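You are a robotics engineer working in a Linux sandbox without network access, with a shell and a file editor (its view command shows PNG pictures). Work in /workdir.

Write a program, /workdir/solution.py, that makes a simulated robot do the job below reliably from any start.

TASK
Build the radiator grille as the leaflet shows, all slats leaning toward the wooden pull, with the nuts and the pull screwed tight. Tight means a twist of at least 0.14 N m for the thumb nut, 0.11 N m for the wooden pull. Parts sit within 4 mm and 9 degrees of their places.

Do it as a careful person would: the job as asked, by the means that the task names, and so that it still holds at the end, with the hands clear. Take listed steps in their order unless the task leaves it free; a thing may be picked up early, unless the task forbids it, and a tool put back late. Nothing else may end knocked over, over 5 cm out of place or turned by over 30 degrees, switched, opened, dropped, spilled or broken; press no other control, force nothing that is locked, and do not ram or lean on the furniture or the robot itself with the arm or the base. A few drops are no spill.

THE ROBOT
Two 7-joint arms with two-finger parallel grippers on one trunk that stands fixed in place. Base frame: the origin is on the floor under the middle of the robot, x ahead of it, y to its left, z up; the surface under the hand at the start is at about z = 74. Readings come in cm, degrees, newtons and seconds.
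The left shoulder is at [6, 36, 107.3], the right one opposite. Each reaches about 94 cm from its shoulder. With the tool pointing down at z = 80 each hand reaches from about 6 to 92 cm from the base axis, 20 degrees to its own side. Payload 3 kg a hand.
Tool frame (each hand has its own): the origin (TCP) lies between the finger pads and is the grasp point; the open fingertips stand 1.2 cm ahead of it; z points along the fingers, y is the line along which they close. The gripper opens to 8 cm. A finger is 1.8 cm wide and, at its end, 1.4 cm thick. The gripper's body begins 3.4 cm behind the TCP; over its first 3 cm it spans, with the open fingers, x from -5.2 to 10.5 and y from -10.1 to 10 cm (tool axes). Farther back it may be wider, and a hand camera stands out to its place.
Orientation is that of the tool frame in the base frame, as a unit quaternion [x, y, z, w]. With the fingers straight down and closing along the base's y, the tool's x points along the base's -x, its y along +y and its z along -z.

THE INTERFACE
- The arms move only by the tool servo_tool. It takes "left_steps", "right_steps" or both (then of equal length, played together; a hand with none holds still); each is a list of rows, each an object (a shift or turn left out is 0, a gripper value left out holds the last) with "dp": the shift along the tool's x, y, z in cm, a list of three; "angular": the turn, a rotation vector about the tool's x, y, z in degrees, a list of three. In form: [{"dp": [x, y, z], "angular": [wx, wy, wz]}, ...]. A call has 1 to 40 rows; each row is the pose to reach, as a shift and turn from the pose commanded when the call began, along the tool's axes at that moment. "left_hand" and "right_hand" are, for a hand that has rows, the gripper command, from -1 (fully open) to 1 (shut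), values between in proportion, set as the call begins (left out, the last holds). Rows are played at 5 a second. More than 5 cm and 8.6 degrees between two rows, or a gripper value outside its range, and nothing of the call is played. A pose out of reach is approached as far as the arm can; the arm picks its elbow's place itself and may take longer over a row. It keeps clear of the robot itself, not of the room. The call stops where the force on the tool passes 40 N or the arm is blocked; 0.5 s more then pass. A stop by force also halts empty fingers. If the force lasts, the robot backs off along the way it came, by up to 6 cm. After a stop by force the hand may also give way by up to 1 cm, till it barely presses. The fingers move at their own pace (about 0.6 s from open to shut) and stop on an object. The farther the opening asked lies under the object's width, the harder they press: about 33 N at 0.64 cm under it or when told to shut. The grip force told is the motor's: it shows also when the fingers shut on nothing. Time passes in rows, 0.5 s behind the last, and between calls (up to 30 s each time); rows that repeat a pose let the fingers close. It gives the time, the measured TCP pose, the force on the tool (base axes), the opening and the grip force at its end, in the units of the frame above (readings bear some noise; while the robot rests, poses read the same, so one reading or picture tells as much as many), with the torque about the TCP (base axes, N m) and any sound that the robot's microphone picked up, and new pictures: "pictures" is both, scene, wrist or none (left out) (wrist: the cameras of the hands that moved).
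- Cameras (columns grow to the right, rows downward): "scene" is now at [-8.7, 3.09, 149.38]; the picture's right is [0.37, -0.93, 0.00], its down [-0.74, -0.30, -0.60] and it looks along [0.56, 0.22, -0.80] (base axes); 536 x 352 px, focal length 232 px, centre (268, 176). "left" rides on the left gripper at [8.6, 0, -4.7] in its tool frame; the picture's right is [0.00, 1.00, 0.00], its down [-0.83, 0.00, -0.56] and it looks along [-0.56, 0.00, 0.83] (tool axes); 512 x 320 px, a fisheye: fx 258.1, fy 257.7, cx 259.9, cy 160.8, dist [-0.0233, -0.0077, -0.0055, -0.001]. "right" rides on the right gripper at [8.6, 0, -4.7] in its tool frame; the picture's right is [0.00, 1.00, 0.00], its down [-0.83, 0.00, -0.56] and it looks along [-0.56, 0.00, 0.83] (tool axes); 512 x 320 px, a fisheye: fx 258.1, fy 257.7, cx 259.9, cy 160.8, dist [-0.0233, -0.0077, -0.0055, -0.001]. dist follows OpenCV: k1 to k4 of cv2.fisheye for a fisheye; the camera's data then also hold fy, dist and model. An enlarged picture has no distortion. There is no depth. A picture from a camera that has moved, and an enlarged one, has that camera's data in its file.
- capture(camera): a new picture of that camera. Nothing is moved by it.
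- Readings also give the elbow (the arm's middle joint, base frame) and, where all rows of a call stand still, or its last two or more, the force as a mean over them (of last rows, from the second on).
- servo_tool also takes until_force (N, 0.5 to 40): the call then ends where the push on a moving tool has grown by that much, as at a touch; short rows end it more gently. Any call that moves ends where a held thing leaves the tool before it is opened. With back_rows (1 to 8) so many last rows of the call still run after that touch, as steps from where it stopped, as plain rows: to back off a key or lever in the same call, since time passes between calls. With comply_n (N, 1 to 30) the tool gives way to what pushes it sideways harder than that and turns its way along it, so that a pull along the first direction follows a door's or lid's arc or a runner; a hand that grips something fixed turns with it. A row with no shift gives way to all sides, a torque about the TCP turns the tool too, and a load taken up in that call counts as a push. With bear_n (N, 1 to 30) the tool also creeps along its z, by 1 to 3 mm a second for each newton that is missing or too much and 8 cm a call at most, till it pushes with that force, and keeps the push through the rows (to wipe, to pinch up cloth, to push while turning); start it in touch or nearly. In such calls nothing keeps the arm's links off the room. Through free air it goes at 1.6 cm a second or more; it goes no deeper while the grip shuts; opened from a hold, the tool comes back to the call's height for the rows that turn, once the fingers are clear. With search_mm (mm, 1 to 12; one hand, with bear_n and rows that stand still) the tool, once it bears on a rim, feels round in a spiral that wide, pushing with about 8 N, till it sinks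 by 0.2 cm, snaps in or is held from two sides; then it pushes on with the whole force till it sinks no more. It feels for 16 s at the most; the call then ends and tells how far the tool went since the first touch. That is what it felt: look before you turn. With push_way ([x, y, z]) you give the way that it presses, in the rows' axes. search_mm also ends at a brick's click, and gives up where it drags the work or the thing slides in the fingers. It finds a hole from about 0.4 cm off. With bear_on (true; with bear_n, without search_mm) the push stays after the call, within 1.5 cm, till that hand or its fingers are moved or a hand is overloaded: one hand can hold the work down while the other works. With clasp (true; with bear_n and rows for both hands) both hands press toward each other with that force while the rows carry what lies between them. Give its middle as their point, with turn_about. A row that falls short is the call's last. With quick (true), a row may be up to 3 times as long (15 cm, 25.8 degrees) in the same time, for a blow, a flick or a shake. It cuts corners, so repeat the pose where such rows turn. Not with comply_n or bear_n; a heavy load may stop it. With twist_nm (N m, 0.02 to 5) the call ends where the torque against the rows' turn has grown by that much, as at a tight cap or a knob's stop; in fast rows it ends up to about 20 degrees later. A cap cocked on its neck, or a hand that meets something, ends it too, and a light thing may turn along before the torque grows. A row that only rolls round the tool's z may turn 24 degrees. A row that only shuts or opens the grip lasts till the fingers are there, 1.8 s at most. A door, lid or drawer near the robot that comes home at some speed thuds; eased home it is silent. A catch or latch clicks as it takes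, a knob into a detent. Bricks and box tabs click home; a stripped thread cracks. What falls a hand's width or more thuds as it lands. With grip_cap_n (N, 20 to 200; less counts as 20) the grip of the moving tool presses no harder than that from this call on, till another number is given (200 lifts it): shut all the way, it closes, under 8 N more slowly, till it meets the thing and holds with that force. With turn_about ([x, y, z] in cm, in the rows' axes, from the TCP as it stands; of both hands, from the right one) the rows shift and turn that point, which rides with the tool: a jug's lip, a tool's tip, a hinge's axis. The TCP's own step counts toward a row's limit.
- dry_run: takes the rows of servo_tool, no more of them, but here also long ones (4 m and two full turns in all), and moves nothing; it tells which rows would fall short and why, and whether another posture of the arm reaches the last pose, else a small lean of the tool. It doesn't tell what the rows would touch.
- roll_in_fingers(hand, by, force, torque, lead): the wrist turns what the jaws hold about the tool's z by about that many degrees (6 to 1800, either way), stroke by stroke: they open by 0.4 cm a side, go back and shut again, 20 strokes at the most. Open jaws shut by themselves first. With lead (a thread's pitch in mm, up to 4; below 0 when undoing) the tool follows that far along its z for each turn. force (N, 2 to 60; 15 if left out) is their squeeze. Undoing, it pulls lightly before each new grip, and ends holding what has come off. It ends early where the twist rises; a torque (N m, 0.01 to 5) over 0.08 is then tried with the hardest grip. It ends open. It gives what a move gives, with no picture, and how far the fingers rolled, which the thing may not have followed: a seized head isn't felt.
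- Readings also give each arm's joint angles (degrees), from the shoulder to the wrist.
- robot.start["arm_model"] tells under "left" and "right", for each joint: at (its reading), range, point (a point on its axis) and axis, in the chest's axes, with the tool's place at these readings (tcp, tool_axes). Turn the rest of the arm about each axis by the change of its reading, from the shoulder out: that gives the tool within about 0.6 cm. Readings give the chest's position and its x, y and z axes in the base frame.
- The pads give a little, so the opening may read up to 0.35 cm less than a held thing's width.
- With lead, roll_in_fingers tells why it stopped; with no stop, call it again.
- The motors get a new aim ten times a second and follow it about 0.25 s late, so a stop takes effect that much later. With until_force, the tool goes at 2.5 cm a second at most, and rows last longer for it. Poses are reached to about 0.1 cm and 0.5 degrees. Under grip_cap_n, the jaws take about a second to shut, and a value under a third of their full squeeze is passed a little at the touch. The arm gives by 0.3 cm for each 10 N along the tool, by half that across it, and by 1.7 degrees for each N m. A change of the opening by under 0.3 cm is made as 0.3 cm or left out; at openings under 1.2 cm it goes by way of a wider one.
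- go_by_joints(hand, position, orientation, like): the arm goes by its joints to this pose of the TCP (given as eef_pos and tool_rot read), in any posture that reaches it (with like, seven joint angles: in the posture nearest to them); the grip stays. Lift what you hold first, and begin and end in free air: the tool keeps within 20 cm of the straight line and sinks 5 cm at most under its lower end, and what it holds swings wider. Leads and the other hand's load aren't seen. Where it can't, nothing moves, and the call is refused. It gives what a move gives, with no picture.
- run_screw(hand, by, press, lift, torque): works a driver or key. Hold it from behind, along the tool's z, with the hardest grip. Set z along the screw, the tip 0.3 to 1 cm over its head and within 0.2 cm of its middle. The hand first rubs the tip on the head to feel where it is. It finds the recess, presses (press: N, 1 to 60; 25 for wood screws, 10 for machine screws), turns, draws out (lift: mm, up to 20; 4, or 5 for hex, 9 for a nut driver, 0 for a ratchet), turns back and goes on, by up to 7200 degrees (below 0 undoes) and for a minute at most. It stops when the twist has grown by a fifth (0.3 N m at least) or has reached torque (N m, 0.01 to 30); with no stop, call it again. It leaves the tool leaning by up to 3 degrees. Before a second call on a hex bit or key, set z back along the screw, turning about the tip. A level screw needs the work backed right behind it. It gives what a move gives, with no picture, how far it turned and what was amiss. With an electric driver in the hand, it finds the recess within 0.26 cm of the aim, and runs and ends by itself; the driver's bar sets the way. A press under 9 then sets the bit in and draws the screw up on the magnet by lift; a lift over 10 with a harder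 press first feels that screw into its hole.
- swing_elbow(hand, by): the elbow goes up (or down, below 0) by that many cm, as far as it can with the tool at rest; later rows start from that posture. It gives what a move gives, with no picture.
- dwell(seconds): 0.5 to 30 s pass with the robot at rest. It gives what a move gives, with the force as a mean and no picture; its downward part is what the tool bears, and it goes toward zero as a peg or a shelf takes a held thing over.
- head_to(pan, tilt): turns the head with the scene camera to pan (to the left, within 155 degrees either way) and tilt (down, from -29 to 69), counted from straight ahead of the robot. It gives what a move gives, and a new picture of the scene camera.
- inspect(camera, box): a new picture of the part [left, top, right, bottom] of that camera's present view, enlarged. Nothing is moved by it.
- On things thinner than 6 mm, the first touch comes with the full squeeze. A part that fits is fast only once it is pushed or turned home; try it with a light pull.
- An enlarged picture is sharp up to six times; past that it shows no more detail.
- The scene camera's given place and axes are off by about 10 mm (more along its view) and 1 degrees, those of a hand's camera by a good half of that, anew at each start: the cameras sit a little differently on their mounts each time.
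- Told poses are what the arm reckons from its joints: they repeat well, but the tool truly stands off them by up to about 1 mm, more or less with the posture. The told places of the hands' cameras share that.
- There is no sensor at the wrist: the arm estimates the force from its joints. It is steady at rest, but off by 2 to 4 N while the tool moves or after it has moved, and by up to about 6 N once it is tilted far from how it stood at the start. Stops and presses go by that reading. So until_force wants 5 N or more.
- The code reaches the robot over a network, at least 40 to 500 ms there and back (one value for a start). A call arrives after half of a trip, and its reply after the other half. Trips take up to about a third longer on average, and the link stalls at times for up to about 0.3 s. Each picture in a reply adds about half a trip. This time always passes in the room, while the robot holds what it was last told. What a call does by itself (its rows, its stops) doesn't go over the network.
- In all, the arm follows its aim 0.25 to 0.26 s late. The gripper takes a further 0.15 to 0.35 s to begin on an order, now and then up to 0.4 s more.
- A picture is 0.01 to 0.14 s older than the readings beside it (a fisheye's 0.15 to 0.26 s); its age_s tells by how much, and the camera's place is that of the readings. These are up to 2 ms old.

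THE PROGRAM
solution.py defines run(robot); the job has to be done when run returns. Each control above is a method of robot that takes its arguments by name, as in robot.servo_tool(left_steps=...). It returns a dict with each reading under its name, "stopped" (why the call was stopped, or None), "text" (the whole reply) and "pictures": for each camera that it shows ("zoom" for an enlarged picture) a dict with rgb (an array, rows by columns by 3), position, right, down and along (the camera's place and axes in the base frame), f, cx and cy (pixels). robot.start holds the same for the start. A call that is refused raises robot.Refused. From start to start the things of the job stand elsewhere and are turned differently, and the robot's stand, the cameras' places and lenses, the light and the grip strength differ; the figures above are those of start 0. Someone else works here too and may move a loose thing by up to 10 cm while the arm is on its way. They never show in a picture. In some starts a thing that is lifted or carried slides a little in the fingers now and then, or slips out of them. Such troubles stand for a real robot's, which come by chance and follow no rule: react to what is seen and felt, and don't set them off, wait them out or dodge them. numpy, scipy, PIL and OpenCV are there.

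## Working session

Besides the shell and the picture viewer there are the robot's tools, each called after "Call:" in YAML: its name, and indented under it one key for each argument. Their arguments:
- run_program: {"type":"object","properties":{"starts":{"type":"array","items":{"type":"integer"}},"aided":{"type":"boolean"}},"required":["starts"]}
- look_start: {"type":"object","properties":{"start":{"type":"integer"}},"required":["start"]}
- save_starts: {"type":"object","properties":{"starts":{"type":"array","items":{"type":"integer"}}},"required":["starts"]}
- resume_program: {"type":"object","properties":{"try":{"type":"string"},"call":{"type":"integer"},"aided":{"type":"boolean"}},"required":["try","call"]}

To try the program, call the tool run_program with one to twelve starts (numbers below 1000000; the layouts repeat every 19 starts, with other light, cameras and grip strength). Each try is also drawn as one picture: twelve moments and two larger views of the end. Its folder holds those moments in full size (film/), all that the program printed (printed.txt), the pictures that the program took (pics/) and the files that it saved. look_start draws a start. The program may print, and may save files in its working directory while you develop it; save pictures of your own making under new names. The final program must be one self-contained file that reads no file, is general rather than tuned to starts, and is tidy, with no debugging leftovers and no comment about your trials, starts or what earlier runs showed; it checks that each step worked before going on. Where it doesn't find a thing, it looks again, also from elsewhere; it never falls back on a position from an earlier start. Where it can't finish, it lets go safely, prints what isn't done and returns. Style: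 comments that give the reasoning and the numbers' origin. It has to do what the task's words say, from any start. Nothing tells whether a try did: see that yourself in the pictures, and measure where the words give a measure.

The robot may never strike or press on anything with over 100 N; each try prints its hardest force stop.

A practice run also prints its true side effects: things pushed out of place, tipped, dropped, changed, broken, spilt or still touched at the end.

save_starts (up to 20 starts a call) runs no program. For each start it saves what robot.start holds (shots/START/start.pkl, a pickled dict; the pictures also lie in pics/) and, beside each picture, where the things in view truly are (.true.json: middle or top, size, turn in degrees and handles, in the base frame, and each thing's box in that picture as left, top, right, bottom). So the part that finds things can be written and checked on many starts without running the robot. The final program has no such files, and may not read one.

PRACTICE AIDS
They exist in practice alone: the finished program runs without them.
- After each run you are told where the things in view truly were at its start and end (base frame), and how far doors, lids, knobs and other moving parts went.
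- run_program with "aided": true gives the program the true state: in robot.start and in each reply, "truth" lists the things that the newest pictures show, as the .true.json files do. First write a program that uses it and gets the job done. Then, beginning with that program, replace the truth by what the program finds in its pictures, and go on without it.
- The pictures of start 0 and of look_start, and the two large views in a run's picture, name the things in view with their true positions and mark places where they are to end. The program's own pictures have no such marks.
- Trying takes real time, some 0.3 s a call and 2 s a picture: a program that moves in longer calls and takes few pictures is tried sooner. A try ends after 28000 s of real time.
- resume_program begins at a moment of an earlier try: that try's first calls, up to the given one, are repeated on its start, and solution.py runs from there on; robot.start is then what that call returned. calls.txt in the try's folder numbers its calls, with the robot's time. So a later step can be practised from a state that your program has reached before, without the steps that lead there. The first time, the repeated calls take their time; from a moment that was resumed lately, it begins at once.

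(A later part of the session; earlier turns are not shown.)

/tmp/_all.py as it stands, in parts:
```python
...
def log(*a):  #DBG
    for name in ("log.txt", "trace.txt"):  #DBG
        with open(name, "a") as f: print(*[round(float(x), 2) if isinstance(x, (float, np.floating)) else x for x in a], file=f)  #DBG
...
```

```bash
cd /workdir/runs; sed -n 158,245p 029_start68/log.txt | grep -v "survey: grille" | cut -c1-200;  sed -n 345,372p 029_start68/log.txt | cut -c1-170
```

```text
hand over [54.  0. 90.] cost 1.2
  load 0.85 1 frame moved [0. 0.] 0.0 slid [ 0.05 -0.05 -0.47] [-0.   -3.14 -0.23]
  load 1.0 0.82 frame moved [ 0.2  -0.05] -0.29 slid [ 0.06 -0.04  0.03] [0.   0.07 0.23]
DROPPED slat [56.2  -4.33 86.93] 939.8
TROUBLE 939.8 a part has slipped out of the fingers
survey: gone [('slat', array([56., -4., 87.]))]
  sight stand 0.96 [ 53.28 -18.97  74.  ] 6.52 moved [0.01 0.07]
  sight strip 0.94 [ 52.98 -16.27  75.2 ] 6.51 moved [0.02 0.08]
  sight slat 0.76 [43.97  1.1  74.01] 97.4 moved [0.14 0.4 ]
seek 7 slat from [56.2  -4.33 86.93] found [53.18 15.9  74.1 ] up [-0.01  0.49 -0.87] [0.34 0.86 0.62 0.76] sure 0.46
  again [55.02  1.18 77.93] up [-0.01  0.72  0.69] [0.45 0.82 0.64 0.95] sure 0.51
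choose right slat [54.78  2.01 77.1 ] -165 place [55.69  1.89 76.1 ] -174 cost 6.19
  sight slat 0.82 [55.08  1.9  77.1 ] 15.82 moved [0.32 0.44]
  sight slat 0.83 [54.87  1.74 77.1 ] 15.82 moved [0.26 0.  ]
TROUBLE 1013.7 the fingers shut to 0.0 cm, which isn't the slat's width
survey: gone []
  sight slat 0.83 [43.85  1.06 74.01] 97.78 moved [0.13 0.38]
seek 8 slat from [55.12  0.91 77.93] found [52.54 15.49 74.82] up [ 0.03  0.85 -0.53] [0.34 0.77 0.67 0.63] sure 0.41
  again [55.28  1.61 77.92] up [-0.02  0.71  0.7 ] [0.38 0.77 0.62 0.97] sure 0.47
choose right slat [55.04  2.43 77.07] 15 place [55.52  1.93 76.1 ] -174 cost 6.12
  sight slat 0.72 [55.74  2.17 77.07] -163.55 moved [0.74 1.26]
  sight slat 0.63 [55.64  2.41 77.07] -163.43 moved [0.26 0.12]
TROUBLE 1090.2 the fingers shut to 0.0 cm, which isn't the slat's width
survey: gone []
  sight slat 0.81 [43.83  1.05 74.01] 97.87 moved [0.01 0.09]
seek 9 slat from [55.9   1.59 77.92] found [51.97 16.21 73.38] up [ 0.01  0.9  -0.43] [0.32 0.77 0.61 0.68] sure 0.39
  again [54.91  2.44 78.29] up [-0.01  0.97  0.25] [0.37 0.83 0.57 0.99] sure 0.47
somehow right slat [54.91  2.44 78.29] up [-0.01  0.97  0.25] tool z [ 0. -0. -1.] width 2.38 then False toll 10.0 cost 14.77
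  sight slat 0.59 [54.53  3.67 78.  ] 15.97 moved [0.12 0.57]
  sight slat 0.59 [54.59  3.66 78.  ] 16.25 moved [0.06 0.28]
   [servo_tool 1167s] stopped in row 8 (right hand): the force on the tool changed by as much as was asked; the commanded pose now lies on the row's line, as far along as the tool got
TROUBLE 1167.0 the fingers met something on the way down to the slat
survey: gone []
  sight slat 0.89 [43.83  1.04 74.01] 97.75 moved [0.01 0.12]
seek 10 slat from [54.92  2.54 78.29] found [54.76 18.67 74.48] up [ 0.02  0.81 -0.58] [0.35 0.95 0.64 0.65] sure 0.49
  again [55.19  2.15 77.91] up [-0.    0.66  0.75] [0.37 0.93 0.67 0.99] sure 0.62
choose left slat [54.96  2.9  77.  ] -163 place [55.51  1.99 76.1 ] -174 cost 4.74
  sight slat 0.79 [54.95  2.75 77.  ] 16.91 moved [0.15 0.15]
  sight slat 0.73 [54.96  2.75 77.  ] 16.83 moved [0.01 0.07]
TROUBLE 1241.7 the fingers shut to 0.0 cm, which isn't the slat's width
survey: gone []
  sight slat 0.87 [43.83  1.06 74.01] 97.77 moved [0.02 0.01]
seek 11 slat from [55.19  1.99 77.91] found [54.49 18.63 74.42] up [ 0.02  0.89 -0.46] [0.36 0.89 0.58 0.65] sure 0.42
  again [54.49 18.67 74.2 ] up [-0.    0.89 -0.46] [ inf 0.98 0.47 0.86] sure 0.42
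TROUBLE 1294.6 no hand can get at the slat
survey: gone []
seek 12 slat from [54.49 18.67 74.2 ] found [55.02  2.32 78.02] up [0.   0.79 0.61] [0.35 0.84 0.51 0.98] sure 0.42
  again [52.15 18.32 74.49] up [ 0.02  0.88 -0.47] [0.36 0.94 0.56 0.63] sure 0.42
slat []
  sight slat 0.93 [43.9   1.05 74.01] 97.77 moved [0.06 0.  ]
seek 13 slat from [54.53 11.69 75.2 ] found [54.84  2.65 78.4 ] up [0.   0.97 0.26] [0.48 0.81 0.58 0.98] sure 0.46
  again [51.69 18.1  74.74] up [ 0.01  0.94 -0.33] [0.37 0.9  0.62 0.63] sure 0.44
somehow right slat [51.69 18.1  74.74] up [ 0.01  0.94 -0.33] tool z [-0.17 -0.02 -0.98] width 0 then False toll 28.88 cost 54.53
  sight slat 0.85 [52.19 18.3  75.14] 5.71 moved [1.12 0.28]
  sight slat 0.67 [51.89 18.6  75.14] 5.67 moved [0.43 0.04]
   [servo_tool 1454s] stopped in row 11 (right hand): the force on the tool changed by as much as was asked; the commanded pose now lies on the row's line, as far along as the tool got
  dragged [-3.83 -3.21  0.  ] [4.9 1.3 4. ]
  sight slat 0.93 [43.9   1.1  74.01] 97.71 moved [0.05 0.06]
seek 14 slat from [48.17 14.26 74.74] found [54.8   2.71 78.63] up [0.01 1.   0.  ] [0.39 0.8  0.48 1.  ] sure 0.39
  again [51.69 18.12 74.84] up [ 0.01  0.91 -0.4 ] [0.36 0.93 0.58 0.62] sure 0.43
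TROUBLE 1503.9 no hand can get at the slat
survey: gone []
seek 15 slat from [51.69 18.12 74.84] found [52.52 12.61 75.1 ] up [0.07 0.47 0.88] [0.36 0.89 0.49 0.82] sure 0.4
  again [54.84  2.62 78.38] up [-0.    0.96  0.26] [0.43 0.79 0.59 0.99] sure 0.46
somehow right slat [54.84  2.62 78.38] up [-0.    0.96  0.26] tool z [ 0.2   0.06 -0.98] width 2.38 then False toll 12.4 cost 16.21
  sight slat 0.62 [54.6   3.73 78.07] 15.99 moved [0.09 0.72]
  sight slat 0.67 [54.93  3.97 78.07] 16.25 moved [0.4  0.26]
set down slat [39.   -5.42 74.3 ] -59.82 tool z [ 0.1  -0.18 -0.98] cost 7.2 6
  sight stand 0.92 [ 53.26 -18.95  74.  ] 6.47 moved [0.03 0.05]
  sight strip 0.9 [ 52.99 -16.27  75.2 ] 6.5 moved [0.02 0.01]
  sight slat 0.9 [44.    1.1  74.01] 97.41 moved [0.1 0.3]
seek 16 slat from [38.   -6.   74.32] found [37.98 -5.49 74.31] up [ 0.  1. -0.] [0.8  0.9  0.78 1.  ] sure 0.71
somehow left slat [37.98 -5.49 74.31] up [ 0.  1. -0.] tool z [-0.  0. -1.] width 2.4 then True toll 2.2 cost 2.57
  sight slat 0.87 [36.76 -6.05 74.31] 120.94 moved [0.19 0.2 ]
  sight slat 0.94 [36.83 -6.03 74.31] 120.94 moved [0.07 0.  ]
hand over [54.  0. 90.] cost 1.2
DROPPED slat [48.3  -5.19 87.48] 1675.5
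TROUBLE 1675.5 a part has slipped out of the fingers
survey: gone [('slat', array([44.,  1., 75.])), ('slat', array([48., -5., 87.]))]
  sight stand 0.92 [ 53.27 -18.95  74.  ] 6.56 moved [0.02 0.1 ]
   [roll_in_fingers 2768s] fingers rolled: 170.0 | strokes: 2
   [roll_in_fingers 2789s] fingers rolled: 170.0 | strokes: 3
   [roll_in_fingers 2805s] fingers rolled: 11.0 | strokes: 2 | stopped: the twist at the wrist rose to the torque asked for
  confirm 1 0.88 [-0.04  0.04 -0.07] 0.14 off 0.03
somehow right pull [ 59.97 -30.55  75.31] up [-1.    0.    0.09] tool z [ 0. -0. -1.] width 2.2 then True toll 0.0 cost 0.17
  sight pull 0.97 [ 58.66 -28.48  75.1 ] -70.73 moved [0.45 2.55]
  sight pull 0.93 [ 58.67 -28.49  75.1 ] -70.75 moved [0.01 0.02]
hand over [54.  0. 90.] cost 0.95
  load 0.88 1 frame moved [0. 0.] 0.0 slid [-0.04 -0.06  0.  ] [-0.   -3.48  0.01]
  load 0.91 0.84 frame moved [-0.15  0.05] 0.06 slid [-0.03 -0.06  0.22] [ 0.03 -1.5   0.  ]
   [servo_tool 2864s] stopped in row 14 (left hand): the force on the tool changed by as much as was asked; the commanded pose now lies on the row's line, as far along as
  short 0.07 [0.1 0.3 1.3]
  confirm 1 0.16 [-0.02 -0.11 -0.04] 0.22 off 0.07
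  confirm 2 0.37 [ 0.33 -0.15  2.63] 8.67 off 2.63
TROUBLE 2873.4 the pull doesn't sit in its place
survey: grille 0.89 [54.55 12.14 74.  ] -84.46
survey: gone []
  sight stand 0.97 [ 53.28 -18.94  74.  ] 6.53 moved [0.01 0.03]
seek 20 pull from [55.79 -4.57 81.06] found [ 54.35 -15.31  75.31] up [-1.    0.    0.09] [0.37 0.84 0.57 0.95] sure 0.47
  again [ 54.36 -15.29  75.31] up [-1.   -0.    0.09] [0.4  0.79 0.57 0.94] sure 0.43
somehow left pull [ 54.36 -15.29  75.31] up [-1.   -0.    0.09] tool z [-0. -0. -1.] width 2.2 then True toll 0.0 cost 3.34
  sight pull 0.96 [ 56.34 -14.37  75.1 ] -157.03 moved [0.16 0.51]
  sight pull 0.78 [ 56.36 -14.35  75.1 ] -156.9 moved [0.02 0.13]
hand over [54.  0. 90.] cost 0.95
  load 0.78 1 frame moved [0. 0.] 0.0 slid [-0.05 -0.06 -0.01] [ 0.   -2.86 -0.01]
  load 0.92 0.84 frame moved [0.06 0.03] -0.06 slid [-0.04 -0.2   0.03] [-0.03 -1.23 -0.01]
   [servo_tool 2992s] stopped in row 13 (right hand): the force on the tool changed by as much as was asked; the commanded pose now lies on the row's line, as far along a
  short 0.25 [1.1 0.2 1. ]
```

```bash
cd /workdir/dev; cat src/27_hunt.py
```

```text
# ----------------------------------------------------------------------------------------------
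# Finding a part that has fallen, and may lie any way up on anything
# ----------------------------------------------------------------------------------------------

BARS = ("rail", "strip", "slat")
HEAP = 7.5  # no fallen part reaches higher over the bench
# True sightings of a fallen part score above this, false ones below. Straight edges are everywhere.
FOUND = {"rail": 0.42, "strip": 0.42, "slat": 0.42, "nut": 0.3, "pull": 0.26}


class Clues:
    """One view laid out on the bench round a site, with the edges in it that no known thing accounts for."""

    WAYS = 12  # the directions that edges are sorted into

    def __init__(self, view, known, site, reach):
        self.view, self.plan = view, Map([view], TABLE + 2, around(site, reach), cell=0.1)
        plan = self.plan
        self.open = cv2.erode(plan.seen.astype(np.uint8), np.ones((7, 7))) > 0
        shades = np.log(cv2.GaussianBlur(plan.colours, (0, 0), 0.5) + 30)  # the 30 keeps grain in the dark down
        dx, dy = (cv2.Sobel(shades, -1, *order) / 8 for order in ((1, 0), (0, 1)))
        doubled = ((dx + 1j * dy) ** 2).sum(2)  # with its angle doubled, a gradient adds to its opposite
        doubled = cv2.blur(doubled.real, (3, 3)) + 1j * cv2.blur(doubled.imag, (3, 3))
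        strength, across = np.sqrt(np.abs(doubled)), np.angle(doubled) / 2
        rows, columns = np.indices(strength.shape, np.float32)
        edge = self.open & (strength > 0.035)
        for side in (-1, 1):
            edge &= strength >= cv2.remap(strength, columns + side * np.cos(across), rows + side * np.sin(across), 1)
        self.angle = (np.degrees(across) + 90) % 180
        drawn = np.zeros((self.WAYS, *edge.shape), np.uint8)
        for thing in known:
            edges = Edges(view, thing, [other for other in known if other is not thing])
            ends = [plan.cells(thing.pose.at(edges.points + step * edges.tangents)) for step in (-0.35, 0.35)]
            for a, b, way in zip(*ends, self.way_of(ends[1] - ends[0])):
                for k in (-1, 0, 1):
                    cv2.line(drawn[(way + k) % self.WAYS], a.round().astype(int), b.round().astype(int), 1, 3)
        ways = np.round(self.angle / 180 * self.WAYS).astype(int) % self.WAYS
        printed = plan.cover([thing for thing in known if thing.name == "leaflet"], 0.5)
        self.fresh = edge & (np.take_along_axis(drawn, ways[None], 0)[0] == 0) & ~printed
        # What a model's edge earns in each cell, by its direction. An edge that is accounted for may be shared.
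        self.worth = np.zeros(drawn.shape, np.float32)
        for way in range(self.WAYS):
            alike = np.abs(wrap(self.angle - way * 180 / self.WAYS, 180)) < 17
            for pixels, worth in (self.fresh, 1.0), (edge, 0.5):
                distance = cv2.distanceTransform((~(pixels & alike)).astype(np.uint8), cv2.DIST_L2, 3) * plan.cell
                self.worth[way] = np.maximum(self.worth[way], worth / (1 + (distance / 0.15) ** 2))
        self.worth[:, ~self.open] = 0.3

    def way_of(self, steps):
        return np.round(np.arctan2(steps[..., 1], steps[..., 0]) / np.pi * self.WAYS).astype(int) % self.WAYS

    def index(self, points):
        """Rows and columns for points in space; those beyond the map get its rim, which counts as unseen."""
        column, row = np.moveaxis(self.plan.cells(points).round().clip(0, np.array(self.open.shape[::-1]) - 1), -1, 0)
        return row.astype(int), column.astype(int)

    def support(self, points, tangents):
        """How well the picture bears out edges through these points."""
        way = self.way_of(self.plan.cells(points + 0.1 * tangents) - self.plan.cells(points))
        return self.worth[(way, *self.index(points))]

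    def lines(self, count):
        """The longest fresh straight edges, each as points along it in the map's plane."""
        points, angles = self.plan.points[self.fresh], self.angle[self.fresh]
        normals = np.array([turn(Z, angle)[:, 1] for angle in range(180)])
        offsets = (points - points.mean(0)) @ normals.T if len(points) else np.zeros((0, 180))
        alike = np.abs(wrap(angles[:, None] - np.arange(180), 180)) < 6
        for _ in range(count):
            votes = np.histogram2d(np.nonzero(alike)[1], offsets[alike], (np.arange(181), np.arange(-50, 50, 0.1)))[0]
            votes = uniform_filter1d(votes, 2)
            if votes.max() < 15:  # the votes of an edge 3 cm long
                break
            angle, place = np.unravel_index(votes.argmax(), votes.shape)
            on = alike[:, angle] & (np.abs(offsets[:, angle] + 50 - 0.1 * place) < 0.15)
            alike[on] = False
            middle, along = points[on].mean(0), np.linalg.svd(points[on] - points[on].mean(0), full_matrices=False)[2][0]
            yield middle + np.outer(np.percentile((points[on] - middle) @ along, np.linspace(12, 88, 8)), along)


def bar_guesses(name, clues):
    """Poses for a bar such that one of its long edges is one of the fresh lines, and all views show the others."""
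    low, high = SHAPES[name].bounds
    _, width, height = (high - low) / 2
    section = np.array([(width, height), (-width, height), (-width, -height), (width, -height)])
    guesses = []
    for clue in clues[:3]:
        eye = clue.plan.eye
        for line in clue.lines(12):
            # The line's two ends are somewhere on their rays; the bar is rolled about it by any angle.
            heights = np.array([(a, b) for a, b in product(np.arange(0, HEAP, 0.2), repeat=2)
                                if abs(a - b) < 0.4 * np.linalg.norm(line[0] - line[-1])]) + TABLE
            ends = eye + (line[[0, -1]] - eye) * ((eye[2] - heights) / (eye[2] - line[0, 2]))[..., None]
            along = unit(ends[:, 1] - ends[:, 0])
            shares = np.linalg.norm(line - line[0], axis=1) / np.linalg.norm(line[-1] - line[0])
            samples = ends[:, :1] + shares[:, None] * (ends[:, 1:] - ends[:, :1])
            worth = sum(other.support(samples, along[:, None]).mean(1) for other in clues)
            keep = np.argsort(-worth)[:40]
            samples, along = samples[keep], along[keep]
            side = unit(np.cross(Z, along))
            level = np.stack([along, side, np.cross(along, side)], -1)
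            options = []
            for roll, first in product(range(0, 180, 10), range(4)):
                R = level @ turn(X, roll)
                edges = samples[:, None] + ((section - section[first]) @ R[..., 1:].swapaxes(1, 2))[:, :, None]
                total, count = 0, 0
                for other in clues:
                    facing = ((other.plan.eye - edges[:, :, 4]) @ R[..., 1:] * section > 0).any(-1)
                    total += (other.support(edges, along[:, None, None]).mean(2) * facing).sum(1)
                    count += facing.sum(1)
                worth = total / count - (edges[..., 2].min((1, 2)) < TABLE - 0.3)
                k = worth.argmax()
                options.append((-worth[k], Pose(edges[k].mean((0, 1)), R[k])))
            guesses.append(least(options))
    # A rail shows which way up and round it lies only by its slots.
    turns = list(product((0, 180), repeat=2)) if name == "rail" else [(0, 0)]
    shifts = np.outer(np.arange(-0.9, 0.9, 0.01) * high[0], X)
    return [(pose.turned(X, a).turned(Z, b).moved(z=-height), shifts @ pose.R.T)
            for _, pose in sorted(guesses, key=lambda guess: guess[0])[:16] for a, b in turns]


def round_guesses(name, clues):
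    """Poses for a nut or the pull where all views show its colour and fresh edges."""
    ground = clues[0].plan.points[::4, ::4] * (1, 1, 0)
    points = ground + (TABLE + np.arange(0.7, HEAP, 0.4))[:, None, None, None] * Z
    worth = 0
    for clue in clues:
        colour, edges = (cv2.GaussianBlur(layer.astype(np.float32), (0, 0), spread / clue.plan.cell)
                         for layer, spread in ((clue.plan.like(name), 0.5), (clue.fresh, 0.9)))
        worth += np.where(clue.open, np.sqrt(colour * np.minimum(edges / 0.1, 1)), 0.25)[clue.index(points)]
    peaks = np.argwhere(worth >= maximum_filter(worth, 7))
    spots = points[tuple(peaks[np.argsort(-worth[tuple(peaks.T)])[:4]].T)]
    tips = [(0, 0), *product((30, 60), range(0, 360, 45)), *product([90], range(0, 180, 20))] if name == "nut" else [
        (0, 0), (180, 0), *product((55, 90 - PULL_SLOPE, 120), range(0, 360, 24))]
    shifts = np.array(list(product(np.arange(-1, 1.1, 0.2), repeat=3)))
    return [(flat(*spot, yaw).turned(Y, tip).moved(z=-SHAPES[name].bounds[1][2] / 2), shifts)
            for spot in spots for tip, yaw in tips]


def squared(thing):
    """The nearest rotation at which a part lies plainly on a face; a bar may still slope along its length."""
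    R = thing.pose.R
    if thing.name in BARS:
        return R @ turn(X, -wrap(np.degrees(np.arctan2(R[2, 1], R[2, 2])), 90))
    tip = np.degrees(np.arccos(R[2, 2].clip(-1, 1)))
    tip = min((0, 90 - PULL_SLOPE * (thing.name == "pull"), 180), key=lambda plain: abs(plain - tip))
    return turn(Z, heading(R[:, 2])) @ turn(Y, tip)


def settled(thing):
    """The pose in which a part comes to rest when it is let go like this just over the bench."""
    pose = Pose(thing.middle, squared(thing)).moved(*-thing.shape.middle)
    return pose.shifted((TABLE - pose.at(thing.shape.skin)[:, 2].min()) * Z)


def polish(views, thing, known):
    """Fits a fallen part closely, and returns its share."""
    centre = thing.shape.middle
    middle, R = thing.pose.at(centre), thing.pose.R
    rotations = [squared(thing), R, *(R @ turn(X, roll) for roll in (-15, 15) if thing.name in BARS)]
    guesses = [Pose(middle, R).moved(*-centre) for R in rotations]
    share = best_fit(views, thing, guesses, FREE / 2, known, Pose(middle))
    plain = Pose(thing.pose.at(centre), squared(thing)).moved(*-centre)
    # Pictures tell the roll to about 10 degrees, and a part seldom leans by less.
    if plain.R[:, 2] @ thing.pose.R[:, 2] > np.cos(np.radians(14)):
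        thing.pose, spread = plain, np.array([1, 1, 1, 0, 0.1 * (thing.name in BARS), 0.1])
        fit(views, [Group([thing], spread, flat(*plain.at(centre), plain.yaw))], known)
    over_bench = thing.skin[:, 2].min() - TABLE
    if abs(over_bench) < 0.3:  # the bench's height is known better than the pictures tell it
        thing.pose = thing.pose.shifted(-over_bench * Z)
    return share


def coincide(a, b):
    """Whether two things are of one kind and mostly in one place."""
    return a.name == b.name and np.median(box_distance(b.pose.local(a.spine), *b.shape.bounds)) < 0


def patch_round(thing):
    """The middle and the reach of the patch of bench on which a part is sought."""
    return np.r_[thing.middle[:2], TABLE + 2], 23 if thing.name in ("rail", "strip") else 17


def fallen(lost, views, known):
    """The surest sighting of a part that may or may not still be where it was."""
    name, (site, reach) = lost.name, patch_round(lost)
    clues = [Clues(view, known, site, reach + 5) for view in views]
    trials = [(-np.inf, part(name, lost.pose))]
    for pose, shifts in (bar_guesses if name in BARS else round_guesses)(name, clues):
        thing, worth = part(name, pose), 0
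        for clue in clues:
            edges = Edges(clue.view, thing, [], whole=True)
            some = slice(None, None, len(edges.points) // 90 + 1)
            worth += clue.support(pose.at(edges.points[some]) + shifts[:, None], edges.tangents[some] @ pose.R.T).mean(1)
        worth -= 9 * (pose.at(np.vstack(thing.shape.corners))[:, 2].min() + shifts[:, 2] < TABLE - 0.4)
        trials.append((-worth.max(), part(name, pose.shifted(shifts[worth.argmax()]))))
    found, tried = [], [thing for thing in known if thing.name == name]
    for w, thing in sorted(trials, key=lambda trial: trial[0]):
        # Two trials in one place allow for a wrong guess at the way round.
        if len(found) == 7 or sum(coincide(thing, other) for other in tried) > 1 + (name not in ("slat", "strip")):
            continue
        tried.append(part(name, thing.pose))
        share = polish(views, thing, known)
        all_edges = [Edges(view, thing, known) for view in views]
        worth = np.concatenate([[0], *(clue.support(thing.pose.at(edges.points), edges.tangents @ thing.pose.R.T)
                                       for clue, edges in zip(clues, all_edges))]).mean()
        shown = [clue.plan.cover([thing], -0.15) & clue.open for clue in clues]
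        colour = np.concatenate([[0], *(clue.plan.like(name)[mask] for clue, mask in zip(clues, shown))]).mean()
        thing.dbg = np.array([-w / len(clues), share, worth, colour])  #DBG
        thing.sureness = share * worth * colour ** 0.5 * (not any(coincide(thing, other) for other in known))
        found.append(thing)
    fallen.found = found  #DBG
    return max(found, key=lambda thing: thing.sureness)
```

```bash
cd /workdir/runs; python3 - <<'E'
import glob,re
for f in sorted(glob.glob('02[5-9]*/log.txt')):
    L=open(f).read().splitlines(); kind=None; out=[]; cur=[]
    for l in L:
        m=re.match(r'(choose|somehow) \w+ (\w+)',l)
        if m:
            if cur: out.append((kind,cur))
            kind=m.group(2); cur=[]
        if l.startswith('  short') and kind in('nut','pull'): cur.append(float(l.split()[1]))
    if cur: out.append((kind,cur))
    print(f[:11],' '.join(k[0]+str(c).replace(' ','') for k,c in out))
E
```

```text
025_start10 
025_start2/ n[0.04] n[0.55,0.56,0.46,0.35,0.08] n[0.34,0.09]
025_start3/ n[0.08] n[0.05] n[0.07] n[0.05] p[0.16,0.05]
025_start9/ n[0.07] n[0.05] n[0.09]
026_start38 n[0.31,-0.12] n[0.33,0.0] n[0.02]
026_start39 n[-0.01] n[0.01] n[0.36,0.38,-0.05] n[0.35,0.01] p[-0.2]
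026_start40 n[0.06] n[0.03]
026_start43 n[-0.07] n[-0.0] n[0.08] n[-0.01] p[-0.23]
026_start46 
026_start47 
026_start48 n[-0.05] n[0.31,-0.05] n[0.46,0.04] n[0.39,-0.02]
026_start51 
027_start41 
027_start42 
027_start44 
027_start45 
027_start49 
027_start50 
027_start51 
027_start52 
027_start53 
027_start54 
027_start55 
027_start56 
028_start38 n[0.03] n[0.01] n[0.0] n[-0.02] p[-0.18]
028_start40 n[0.05] n[0.05] n[-0.0] n[0.01] p[0.22,-0.25]
028_start46 n[0.02] n[0.02] n[0.03] n[0.04] p[0.23,-0.18]
028_start47 n[-0.01] n[0.05] n[0.03] n[0.0] p[0.23,-0.26]
028_start48 n[-0.02] n[0.02] n[0.38,-0.03] n[-0.0] p[0.23,0.24,0.11]
028_start51 n[-0.05] n[-0.01] n[-0.03] n[-0.04] p[-0.14]
028_start57 n[-0.04] n[0.41,-0.02] n[-0.02] n[0.34,-0.06] p[-0.16]
028_start65 n[0.03] n[0.09,0.09] n[0.03] n[0.32,0.12] p[-0.26]
029_start58 
029_start60 n[0.04] n[0.05] n[0.04] n[0.01] p[-0.15]
029_start61 n[0.01] n[0.0] n[0.03] n[-0.33]
029_start62 n[0.04] n[0.03] n[-0.03] n[-0.05] p[-0.19]
029_start63 n[0.03] n[0.02] n[-0.03] n[-0.39]
029_start64 n[0.02] n[0.03] n[0.03] n[0.37,0.02] p[0.21,-0.25]
029_start68 n[-0.08] n[0.06] n[-0.05] n[0.33,-0.08] p[0.07] p[0.25,-0.18]
029_start69 n[-0.01] n[-0.01] n[-0.03] n[0.39,0.06] p[0.14,-0.26]
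```

```bash
cd /workdir/runs; for r in 028* 029*; do awk '/(choose|somehow) [a-z]+ pull/{p=1} p&&/short|confirm|turns|load/{print FILENAME": "$0}' $r/log.txt | cut -c1-130 | tail -n 6; done | cut -c10- | head -90
```

```text
38/log.txt:   load 0.93 1 frame moved [0. 0.] 0.0 slid [-0.45 -0.12  0.22] [ 0.    2.15 -0.01]
38/log.txt:   load 0.9 0.91 frame moved [ 0.08 -0.06] -0.01 slid [-0.34 -0.17  0.34] [0.   1.94 0.01]
38/log.txt:   short -0.18 [-1.6 -0.4  7.2]
38/log.txt:   confirm 1 0.88 [-0.1   0.05 -0.24] 0.85 off 0.27
38/log.txt:   turns 7.3 stroke 170.0 1784.1
38/log.txt:   confirm 1 0.88 [ 0.09  0.05 -0.2 ] 0.26 off 0.22
40/log.txt:   short 0.22 [-0.3  0.   1.3]
40/log.txt:   short -0.25 [-0.5  0.7 -0.7]
40/log.txt:   confirm 1 0.88 [-0.12  0.07 -0.27] 0.75 off 0.31
40/log.txt:   turns 7.3 stroke 170.0 1513.2
40/log.txt:   confirm 1 0.81 [-0.1  -0.02 -0.1 ] 0.16 off 0.14
40/log.txt:   confirm 2 0.81 [ 0.03  0.06 -0.08] 0.53 off 0.11
46/log.txt:   short -0.18 [-2.5 -1.7  6.3]
46/log.txt:   confirm 1 0.81 [-0.16  0.02 -0.3 ] 0.72 off 0.34
46/log.txt:   confirm 2 0.71 [-0.07  0.1  -0.18] 1.11 off 0.22
46/log.txt:   turns 7.3 stroke 170.0 1869.3
46/log.txt:   confirm 1 0.63 [-0.1   0.05 -0.15] 0.21 off 0.19
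46/log.txt:   confirm 2 0.6 [-0.04  0.09 -0.07] 0.98 off 0.12
47/log.txt:   short -0.26 [-3.5 -0.6  4.3]
47/log.txt:   confirm 1 0.8 [-0.08 -0.09 -0.07] 0.48 off 0.17
47/log.txt:   confirm 2 0.65 [-0.06 -0.04  0.02] 1.41 off 0.14
47/log.txt:   turns 7.3 stroke 170.0 1389.2
47/log.txt:   confirm 1 0.77 [-0.15 -0.08 -0.04] 0.57 off 0.21
47/log.txt:   confirm 2 0.7 [-0.08  0.02  0.04] 1.22 off 0.08
48/log.txt:   confirm 1 0.72 [ 0.06  0.06 -0.2 ] 0.25 off 0.22
48/log.txt:   confirm 2 0.82 [ 0.23  0.36 -0.45] 1.61 off 0.61
48/log.txt:   confirm 4 0.71 [-0.07  0.01 -0.01] 1.01 off 0.07
48/log.txt:   turns 0.0 stroke 170.0 1742.9
48/log.txt:   confirm 1 0.72 [-0.08 -0.08 -0.11] 0.43 off 0.18
48/log.txt:   confirm 2 0.65 [-0.04 -0.02  0.2 ] 0.38 off 0.21
51/log.txt:   turns 7.3 stroke 170.0 1598.8
51/log.txt:   confirm 1 0.8 [-0.03 -0.11 -0.15] 0.17 off 0.18
51/log.txt:   confirm 2 0.85 [-0.18 -0.28 -0.27] 2.43 off 0.43
51/log.txt:   confirm 4 0.88 [ 0.04 -0.03 -0.03] 0.52 off 0.06
51/log.txt:   turns 0.0 stroke 170.0 1757.4
51/log.txt:   confirm 1 0.9 [ 0.08 -0.11 -0.17] 0.29 off 0.21
57/log.txt:   short -0.16 [-0.1 -0.6  3.5]
57/log.txt:   confirm 1 0.78 [-0.11 -0.1  -0.25] 0.32 off 0.29
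57/log.txt:   confirm 2 0.79 [-0.04  0.07 -0.2 ] 0.86 off 0.21
57/log.txt:   turns 7.3 stroke 170.0 1803.9
57/log.txt:   confirm 1 0.83 [-0.08 -0.05  0.02] 0.37 off 0.13
57/log.txt:   confirm 2 0.83 [-0.05  0.05 -0.08] 1.27 off 0.1
65/log.txt:   short -0.26 [-3.1  0.2  5.9]
65/log.txt:   confirm 1 0.85 [-0.1  -0.07 -0.21] 0.2 off 0.24
65/log.txt:   confirm 2 0.85 [-0.04  0.01 -0.16] 0.97 off 0.17
65/log.txt:   turns 7.3 stroke 170.0 1771.2
65/log.txt:   confirm 1 0.79 [-0.1  -0.02 -0.07] 0.28 off 0.14
65/log.txt:   confirm 2 0.84 [-0.04  0.04 -0.1 ] 0.34 off 0.12
60/log.txt:   load 1.0 1 frame moved [0. 0.] 0.0 slid [-0.   -0.16  0.01] [ 0.   -0.32 -0.03]
60/log.txt:   load 0.93 0.82 frame moved [-0.06  0.04] -0.08 slid [-0.15 -0.04  0.15] [-0.01 -0.35 -0.01]
60/log.txt:   short -0.15 [-0.7 -0.5  0.5]
60/log.txt:   confirm 1 0.9 [ 0.16  0.1  -0.26] 0.51 off 0.09
60/log.txt:   turns 7.3 stroke 170.0 1946.8
60/log.txt:   confirm 1 0.88 [ 0.12  0.1  -0.16] 0.05 off 0.08
62/log.txt:   load 0.86 1 frame moved [0. 0.] 0.0 slid [-0.07 -0.03  0.11] [ 0.   -1.14 -0.03]
62/log.txt:   load 0.89 0.85 frame moved [-0.14 -0.01] 0.31 slid [-0.02 -0.09  0.17] [-0.04  1.21  0.01]
62/log.txt:   short -0.19 [ 0.3 -1.2  6. ]
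62/log.txt:   confirm 1 0.86 [-0.07 -0.04 -0.26] 0.57 off 0.04
62/log.txt:   turns 7.3 stroke 170.0 2554.7
62/log.txt:   confirm 1 0.93 [-0.07 -0.07 -0.14] 0.27 off 0.05
64/log.txt:   short -0.25 [1.1 2.9 1.9]
64/log.txt:   confirm 1 0.77 [-0.12 -0.09 -0.18] 0.32 off 0.08
64/log.txt:   confirm 2 0.78 [-0.03  0.03 -0.16] 1.08 off 0.03
64/log.txt:   turns 7.3 stroke 170.0 2429.3
64/log.txt:   confirm 1 0.8 [-0.11 -0.02  0.01] 0.35 off 0.07
64/log.txt:   confirm 2 0.71 [-0.    0.09 -0.09] 1.27 off 0.04
68/log.txt:   short -0.18 [-0.5 -0.3  2.1]
68/log.txt:   confirm 1 0.85 [-0.1  -0.07 -0.23] 1.21 off 0.06
68/log.txt:   confirm 2 0.82 [-0.   -0.02 -0.09] 1.29 off 0.04
68/log.txt:   turns 7.3 stroke 170.0 3020.0
68/log.txt:   confirm 1 0.82 [-0.12  0.01 -0.09] 0.51 off 0.08
68/log.txt:   confirm 2 0.77 [-0.02  0.05 -0.09] 0.94 off 0.05
69/log.txt:   short 0.14 [-0.4 -1.2  0.8]
69/log.txt:   short -0.26 [-2.3 -0.3  3.5]
69/log.txt:   confirm 1 0.82 [-0.16  0.06 -0.31] 0.58 off 0.08
69/log.txt:   confirm 2 0.81 [-0.01  0.11 -0.2 ] 1.87 off 0.05
69/log.txt:   turns 7.3 stroke 170.0 2621.1
69/log.txt:   confirm 1 0.86 [-0.14 -0.01 -0.18] 0.46 off 0.08
```

```bash
cd /workdir/runs; sed -n 204,226p 029_start61/log.txt | grep -v "survey: grille" | cut -c1-200; echo; sed -n 298,360p 029_start64/log.txt | grep -v "survey: grille\|roll_in\|servo_tool" | cut -c1-170; grep -B12 "TROUBLE 1445" 029_start64/trace.txt | cut -c1-170; grep -B12 "TROUBLE 1792" 029_start61/trace.txt | cut -c1-170;  sed -n 198,212p 029_start62/log.txt | cut -c1-170
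```

```text
  confirm 1 0.82 [-0.01  0.06 -0.07] 0.32 off 0.03
  confirm 2 0.88 [-0.    0.1  -0.15] 3.4 off 0.07
somehow right nut [ 82.71 -10.37  74.65] up [-0.  0.  1.] tool z [ 0.13 -0.16 -0.98] width 2.2 then False toll 12.4 cost 12.66
  sight nut 0.96 [ 82.71 -10.32  74.  ] 4.6 moved [0.06 3.74]
  sight nut 0.59 [ 82.34 -10.61  74.  ] 4.6 moved [0.47 0.  ]
TROUBLE 1792.8 the fingers shut to 0.0 cm, which isn't the nut's width
survey: gone [('nut', array([ 82., -11.,  75.]))]
seek 6 nut from [ 82.34 -10.61  74.65] found [90.52 -6.07 74.55] up [-0.  0.  1.] [0.55 0.89 0.78 0.77] sure 0.61
  again [90.49 -6.08 74.55] up [-0. -0.  1.] [ inf 0.93 0.73 0.71] sure 0.57
somehow right nut [90.49 -6.08 74.55] up [-0. -0.  1.] tool z [ 0.55  0.59 -0.59] width 0 then False toll 30.03 cost 37.68
  sight nut 0.99 [90.44 -5.97 73.9 ] 81.38 moved [0.13 1.17]
  sight nut 0.7 [90.39 -6.07 73.9 ] 81.38 moved [0.12 0.  ]
   [servo_tool 1900s] stopped in row 11 (right hand): the force on the tool changed by as much as was asked; the commanded pose now lies on the row's line, as far along as the tool got
  dragged [-5.  0.  0.] [ 3.2 -0.3  3.2]
seek 7 nut from [85.39 -6.07 74.55] found [85.45 -6.1  74.55] up [-0.  0.  1.] [ inf 0.84 0.75 0.79] sure 0.56
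somehow right nut [85.45 -6.1  74.55] up [-0.  0.  1.] tool z [ 0.37  0.16 -0.91] width 2.2 then False toll 13.2 cost 16.04
  sight nut 0.98 [85.38 -5.99 73.9 ] 26.35 moved [0.13 0.  ]
  sight nut 0.64 [85.3  -6.07 73.9 ] 26.35 moved [0.12 0.  ]
set down nut [46.    0.   74.01] -11.76 tool z [ 0.39 -0.11 -0.91] cost 8.06 2
   [servo_tool 1966s] stopped in row 13 (right hand): the force on the tool changed by as much as was asked; the commanded pose now lies on the row's line, as far along as the tool got
  sight stand 0.96 [ 58.27 -11.09  74.  ] -0.49 moved [0.02 0.  ]
seek 8 nut from [46.    0.   74.55] found [46.44 -0.16 74.55] up [-0. -0.  1.] [0.74 0.79 0.78 0.79] sure 0.55

  sight stand 0.95 [45.02 -5.04 74.  ] 176.42 moved [0.02 0.04]
seek 10 nut from [49.23 -2.21 87.32] found [49.48 -2.12 74.55] up [-0. -0.  1.] [0.76 0.77 0.77 0.88] sure 0.55
choose left nut [ 26.36 -17.02  74.  ] 118 place [54.91  4.5  79.2 ] 86 cost 1.36
  sight nut 0.99 [ 26.14 -16.96  74.  ] -63.5 moved [0.22 1.84]
  sight nut 0.59 [ 26.17 -16.64  74.  ] -63.5 moved [0.32 0.  ]
TROUBLE 1445.1 the fingers shut to 0.0 cm, which isn't the nut's width
survey: gone [('nut', array([ 26., -17.,  75.]))]
  sight stand 0.87 [44.96 -5.04 74.  ] 176.32 moved [0.06 0.1 ]
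seek 11 nut from [ 26.17 -16.64  74.65] found [ 24.85 -25.19  74.55] up [ 0. -0.  1.] [0.61 0.64 0.71 0.94] sure 0.44
  again [ 24.74 -25.07  74.55] up [-0.  0.  1.] [0.69 0.81 0.8  0.88] sure 0.61
choose right nut [49.48 -2.12 73.9 ] -80 place [40.2   5.53 79.2 ] -94 cost 4.36
  sight nut 1.0 [49.42 -2.11 73.9 ] 104.02 moved [0.06 4.3 ]
  sight nut 0.95 [49.41 -2.06 73.9 ] 104.02 moved [0.05 0.  ]
DROPPED nut [46.21  0.91 87.24] 1520.7
TROUBLE 1520.7 a part has slipped out of the fingers
survey: gone [('nut', array([46.,  1., 87.]))]
  sight stand 0.93 [44.99 -4.95 74.  ] 176.57 moved [0.09 0.25]
seek 12 nut from [46.21  0.91 87.23] found [46.35  0.83 74.55] up [-0.  0.  1.] [0.57 0.82 0.76 0.89] sure 0.59
choose left nut [ 41.31 -17.8   73.9 ] 132 place [56.82 36.95 79.2 ] -93 cost 4.31
  sight nut 0.99 [ 41.18 -17.87  73.9 ] -43.48 moved [0.14 5.  ]
  sight nut 0.93 [ 41.3  -17.95  73.9 ] -43.48 moved [0.14 0.  ]
  load 0.96 0.77 frame moved [ 0.28 -0.06] -0.05 slid [ 0.19 -0.12  0.  ] [-0.    1.11  0.  ]
  short 0.02 [-1.4  0.6 -1.2]
  confirm 1 0.94 [-0.04  0.03 -0.05] 0.14 off 0.03
  turns 5.8 stroke 170.0 1589.0
  confirm 1 0.91 [ 0.06  0.1  -0.03] 0.51 off 0.06
choose left nut [66.84 21.32 74.  ] -177 place [55.    4.57 79.2 ] 86 cost 4.56
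  sight nut 0.97 [66.83 21.31 74.  ] 0.14 moved [0.01 3.09]
  sight nut 0.95 [66.83 21.31 74.  ] 0.14 moved [0. 0.]
  load 0.98 0.84 frame moved [-0.21  0.07] 0.04 slid [ 0.16  0.07 -0.01] [-0.    0.02  0.  ]
  short 0.03 [-0.2  0.1 -0.9]
  confirm 1 0.91 [0.04 0.04 0.02] 0.23 off 0.04
  turns 5.8 stroke 170.0 1739.0
  confirm 1 0.85 [-0.02  0.1  -0.03] 0.09 off 0.05
choose left nut [ 24.74 -25.07  73.9 ] 10 place [40.02  5.61 79.2 ] 86 cost 4.92
  sight nut 0.98 [ 24.68 -24.94  73.9 ] -169.87 moved [0.14 0.1 ]
  sight nut 0.92 [ 24.54 -24.93  73.9 ] -169.87 moved [0.15 0.  ]
TROUBLE 1880.1 a part has slipped out of the fingers
survey: gone [('nut', array([ 25., -25.,  86.]))]
seek 13 nut from [ 24.58 -24.91  86.3 ] found [ 24.97 -24.75  75.1 ] up [-1.  0. -0.] [0.51 0.81 0.53 0.78] sure 0.38
somehow left nut [ 24.97 -24.75  75.1 ] up [-1.  0. -0.] tool z [ 0.  0. -1.] width 2.2 then False toll 10.0 cost 10.61
  sight nut 1.0 [ 25.03 -25.31  75.1 ] -99.25 moved [0.14 1.26]
  sight nut 1.0 [ 25.01 -25.33  75.1 ] -98.79 moved [0.02 0.04]
set down nut [48.38 -9.9  75.84] 14.99 tool z [ 0.77  0.21 -0.6 ] cost 8.7 3
  sight stand 0.94 [45.03 -5.02 74.  ] 176.42 moved [0.08 0.15]
  sight pull 0.83 [ 50.78 -17.97  75.1 ] -62.42 moved [0.04 0.15]
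  sight nut 0.72 [46.42  0.93 73.9 ] -71.25 moved [0.12 0.36]
seek 14 nut from [ 48.   -10.    74.55] found [48.05 -9.95 74.55] up [-0. -0. -1.] [ inf 0.8  0.78 0.81] sure 0.56
choose left nut [48.05 -9.95 73.9 ] 134 place [40.18  5.64 79.2 ] 86 cost 4.36
  sight nut 1.0 [ 47.93 -10.    73.9 ] -48.83 moved [0.13 3.32]
1416 right travel [42.31 -7.35 90.19] cost 1.1294268163475418 [[ -7.   0.  45. 151.  -1.  19.   1.]]
  sight stand 0.95 [45.02 -5.04 74.  ] 176.42 moved [0.02 0.04]
seek 10 nut from [49.23 -2.21 87.32] found [49.48 -2.12 74.55] up [-0. -0.  1.] [0.76 0.77 0.77 0.88] sure 0.55
choose left nut [ 26.36 -17.02  74.  ] 118 place [54.91  4.5  79.2 ] 86 cost 1.36
1420 right travel [ 48. -36. 124.] cost 0.5881004793791234 [[ -3. -25.   2. 119.   1.  86.  -1.]]
1432 left travel [ 25.41 -15.26  88.  ] cost 0.7984644016226534 [[ 59.  17.  10. 128.  -5.  36.  11.]]
1437    servo 1 [ 25.42 -15.27  88.05] err [ 0.01 -0.01  0.05] [-0.   -0.   -0.07] F [-0.6  0.6  0. ] w 3.01 0.0
  sight nut 0.99 [ 26.14 -16.96  74.  ] -63.5 moved [0.22 1.84]
1440    servo 6 [ 26.22 -16.97  77.79] err [ 0.08 -0.01 -0.06] [-0.   -0.   -0.16] F [ 0.3  1.  -0.7] w 3.01 0.0
  sight nut 0.59 [ 26.17 -16.64  74.  ] -63.5 moved [0.32 0.  ]
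1444    servo 10 [ 26.2  -16.65  75.43] err [ 0.03 -0.01  0.08] [-0.06 -0.1  -0.32] F [-1.4  1.  -1. ] w 3.01 0.0
1445    servo 1 [ 26.2  -16.65  75.42] err [ 0.03 -0.01  0.07] [-0.06 -0.1   0.26] F [-1.   0.9 -1. ] w 0.0 27.7
TROUBLE 1445.1 the fingers shut to 0.0 cm, which isn't the nut's width
  confirm 1 0.82 [-0.01  0.06 -0.07] 0.32 off 0.03
1766 left travel [64.95 -0.36 92.97] cost 0.10096587564121849 [[32. 34. -0. 92.  0. 55. 31.]]
  confirm 2 0.88 [-0.    0.1  -0.15] 3.4 off 0.07
somehow right nut [ 82.71 -10.37  74.65] up [-0.  0.  1.] tool z [ 0.13 -0.16 -0.98] width 2.2 then False toll 12.4 cost 12.66
1770 left travel [ 48.  36. 124.] cost 0.5597207112759697 [[  3. -25.  -2. 119.  -1.  86.   1.]]
1777 right travel [82.28 -9.84 88.42] cost 1.2345692230319196 [[  22.   62.   -2.   49.  -11.   65. -103.]]
1782    servo 1 [82.24 -9.83 88.42] err [-0.04  0.01  0.  ] [ 0.08 -0.2  -0.16] F [-0.6 -1.7 -0.9] w 2.96 0.0
  sight nut 0.96 [ 82.71 -10.32  74.  ] 4.6 moved [0.06 3.74]
1786    servo 6 [82.36 -9.91 78.03] err [-0.    0.03  0.02] [-0.09  0.08  0.05] F [ 0.5  0.3 -0.3] w 2.96 0.1
  sight nut 0.59 [ 82.34 -10.61  74.  ] 4.6 moved [0.47 0.  ]
1791    servo 10 [ 82.29 -10.58  75.54] err [-0.05  0.03 -0.02] [-0.19  0.12  0.04] F [-1.1  0.1 -0.8] w 2.96 0.0
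1793    servo 1 [ 82.33 -10.66  75.56] err [-0.01 -0.05 -0.  ] [-0.19  0.12  0.04] F [-1.   0.6 -1.2] w 0.0 18.8
TROUBLE 1792.8 the fingers shut to 0.0 cm, which isn't the nut's width
  pressed 0.02 [-0.6 -1.2  5.1]
  confirm 2 0.85 [ 0.19 -0.04 -0.04] 2.94 off 0.28
choose right strip [ 49.7 -17.6  75.2] 1 place [64.83 12.54 78.4 ] -81 cost 5.27
  sight strip 0.85 [ 49.7  -17.49  75.2 ] -179.09 moved [0.11 0.3 ]
  sight strip 0.95 [ 49.68 -17.47  75.2 ] -179.09 moved [0.03 0.  ]
  load 1.0 0.82 frame moved [0.05 0.13] 0.02 slid [-0.14 -0.16  0.14] [ 0.    0.35 -0.01]
  load 0.92 1 frame moved [0. 0.] 0.0 slid [0.03 0.   0.1 ] [-0.    0.32 -0.01]
  ends [-1.4  -1.36] [-1.1  0.3 -0.6]
  short -0.08 [-3.2 -0.1  3.7]
TROUBLE 1403.7 the right hand can't reach [63. 25. 88.]
survey: grille 0.77 [57.56 11.45 74.  ] 99.39
survey: grille 0.42 [59.79 11.82 74.  ] 99.25
survey: grille 0.42 [60.88 12.   74.  ] 99.25
survey: grille 0.77 [57.56 11.45 74.  ] 99.39
survey: grille 0.35 [60.29  8.73 74.  ] 99.23
```

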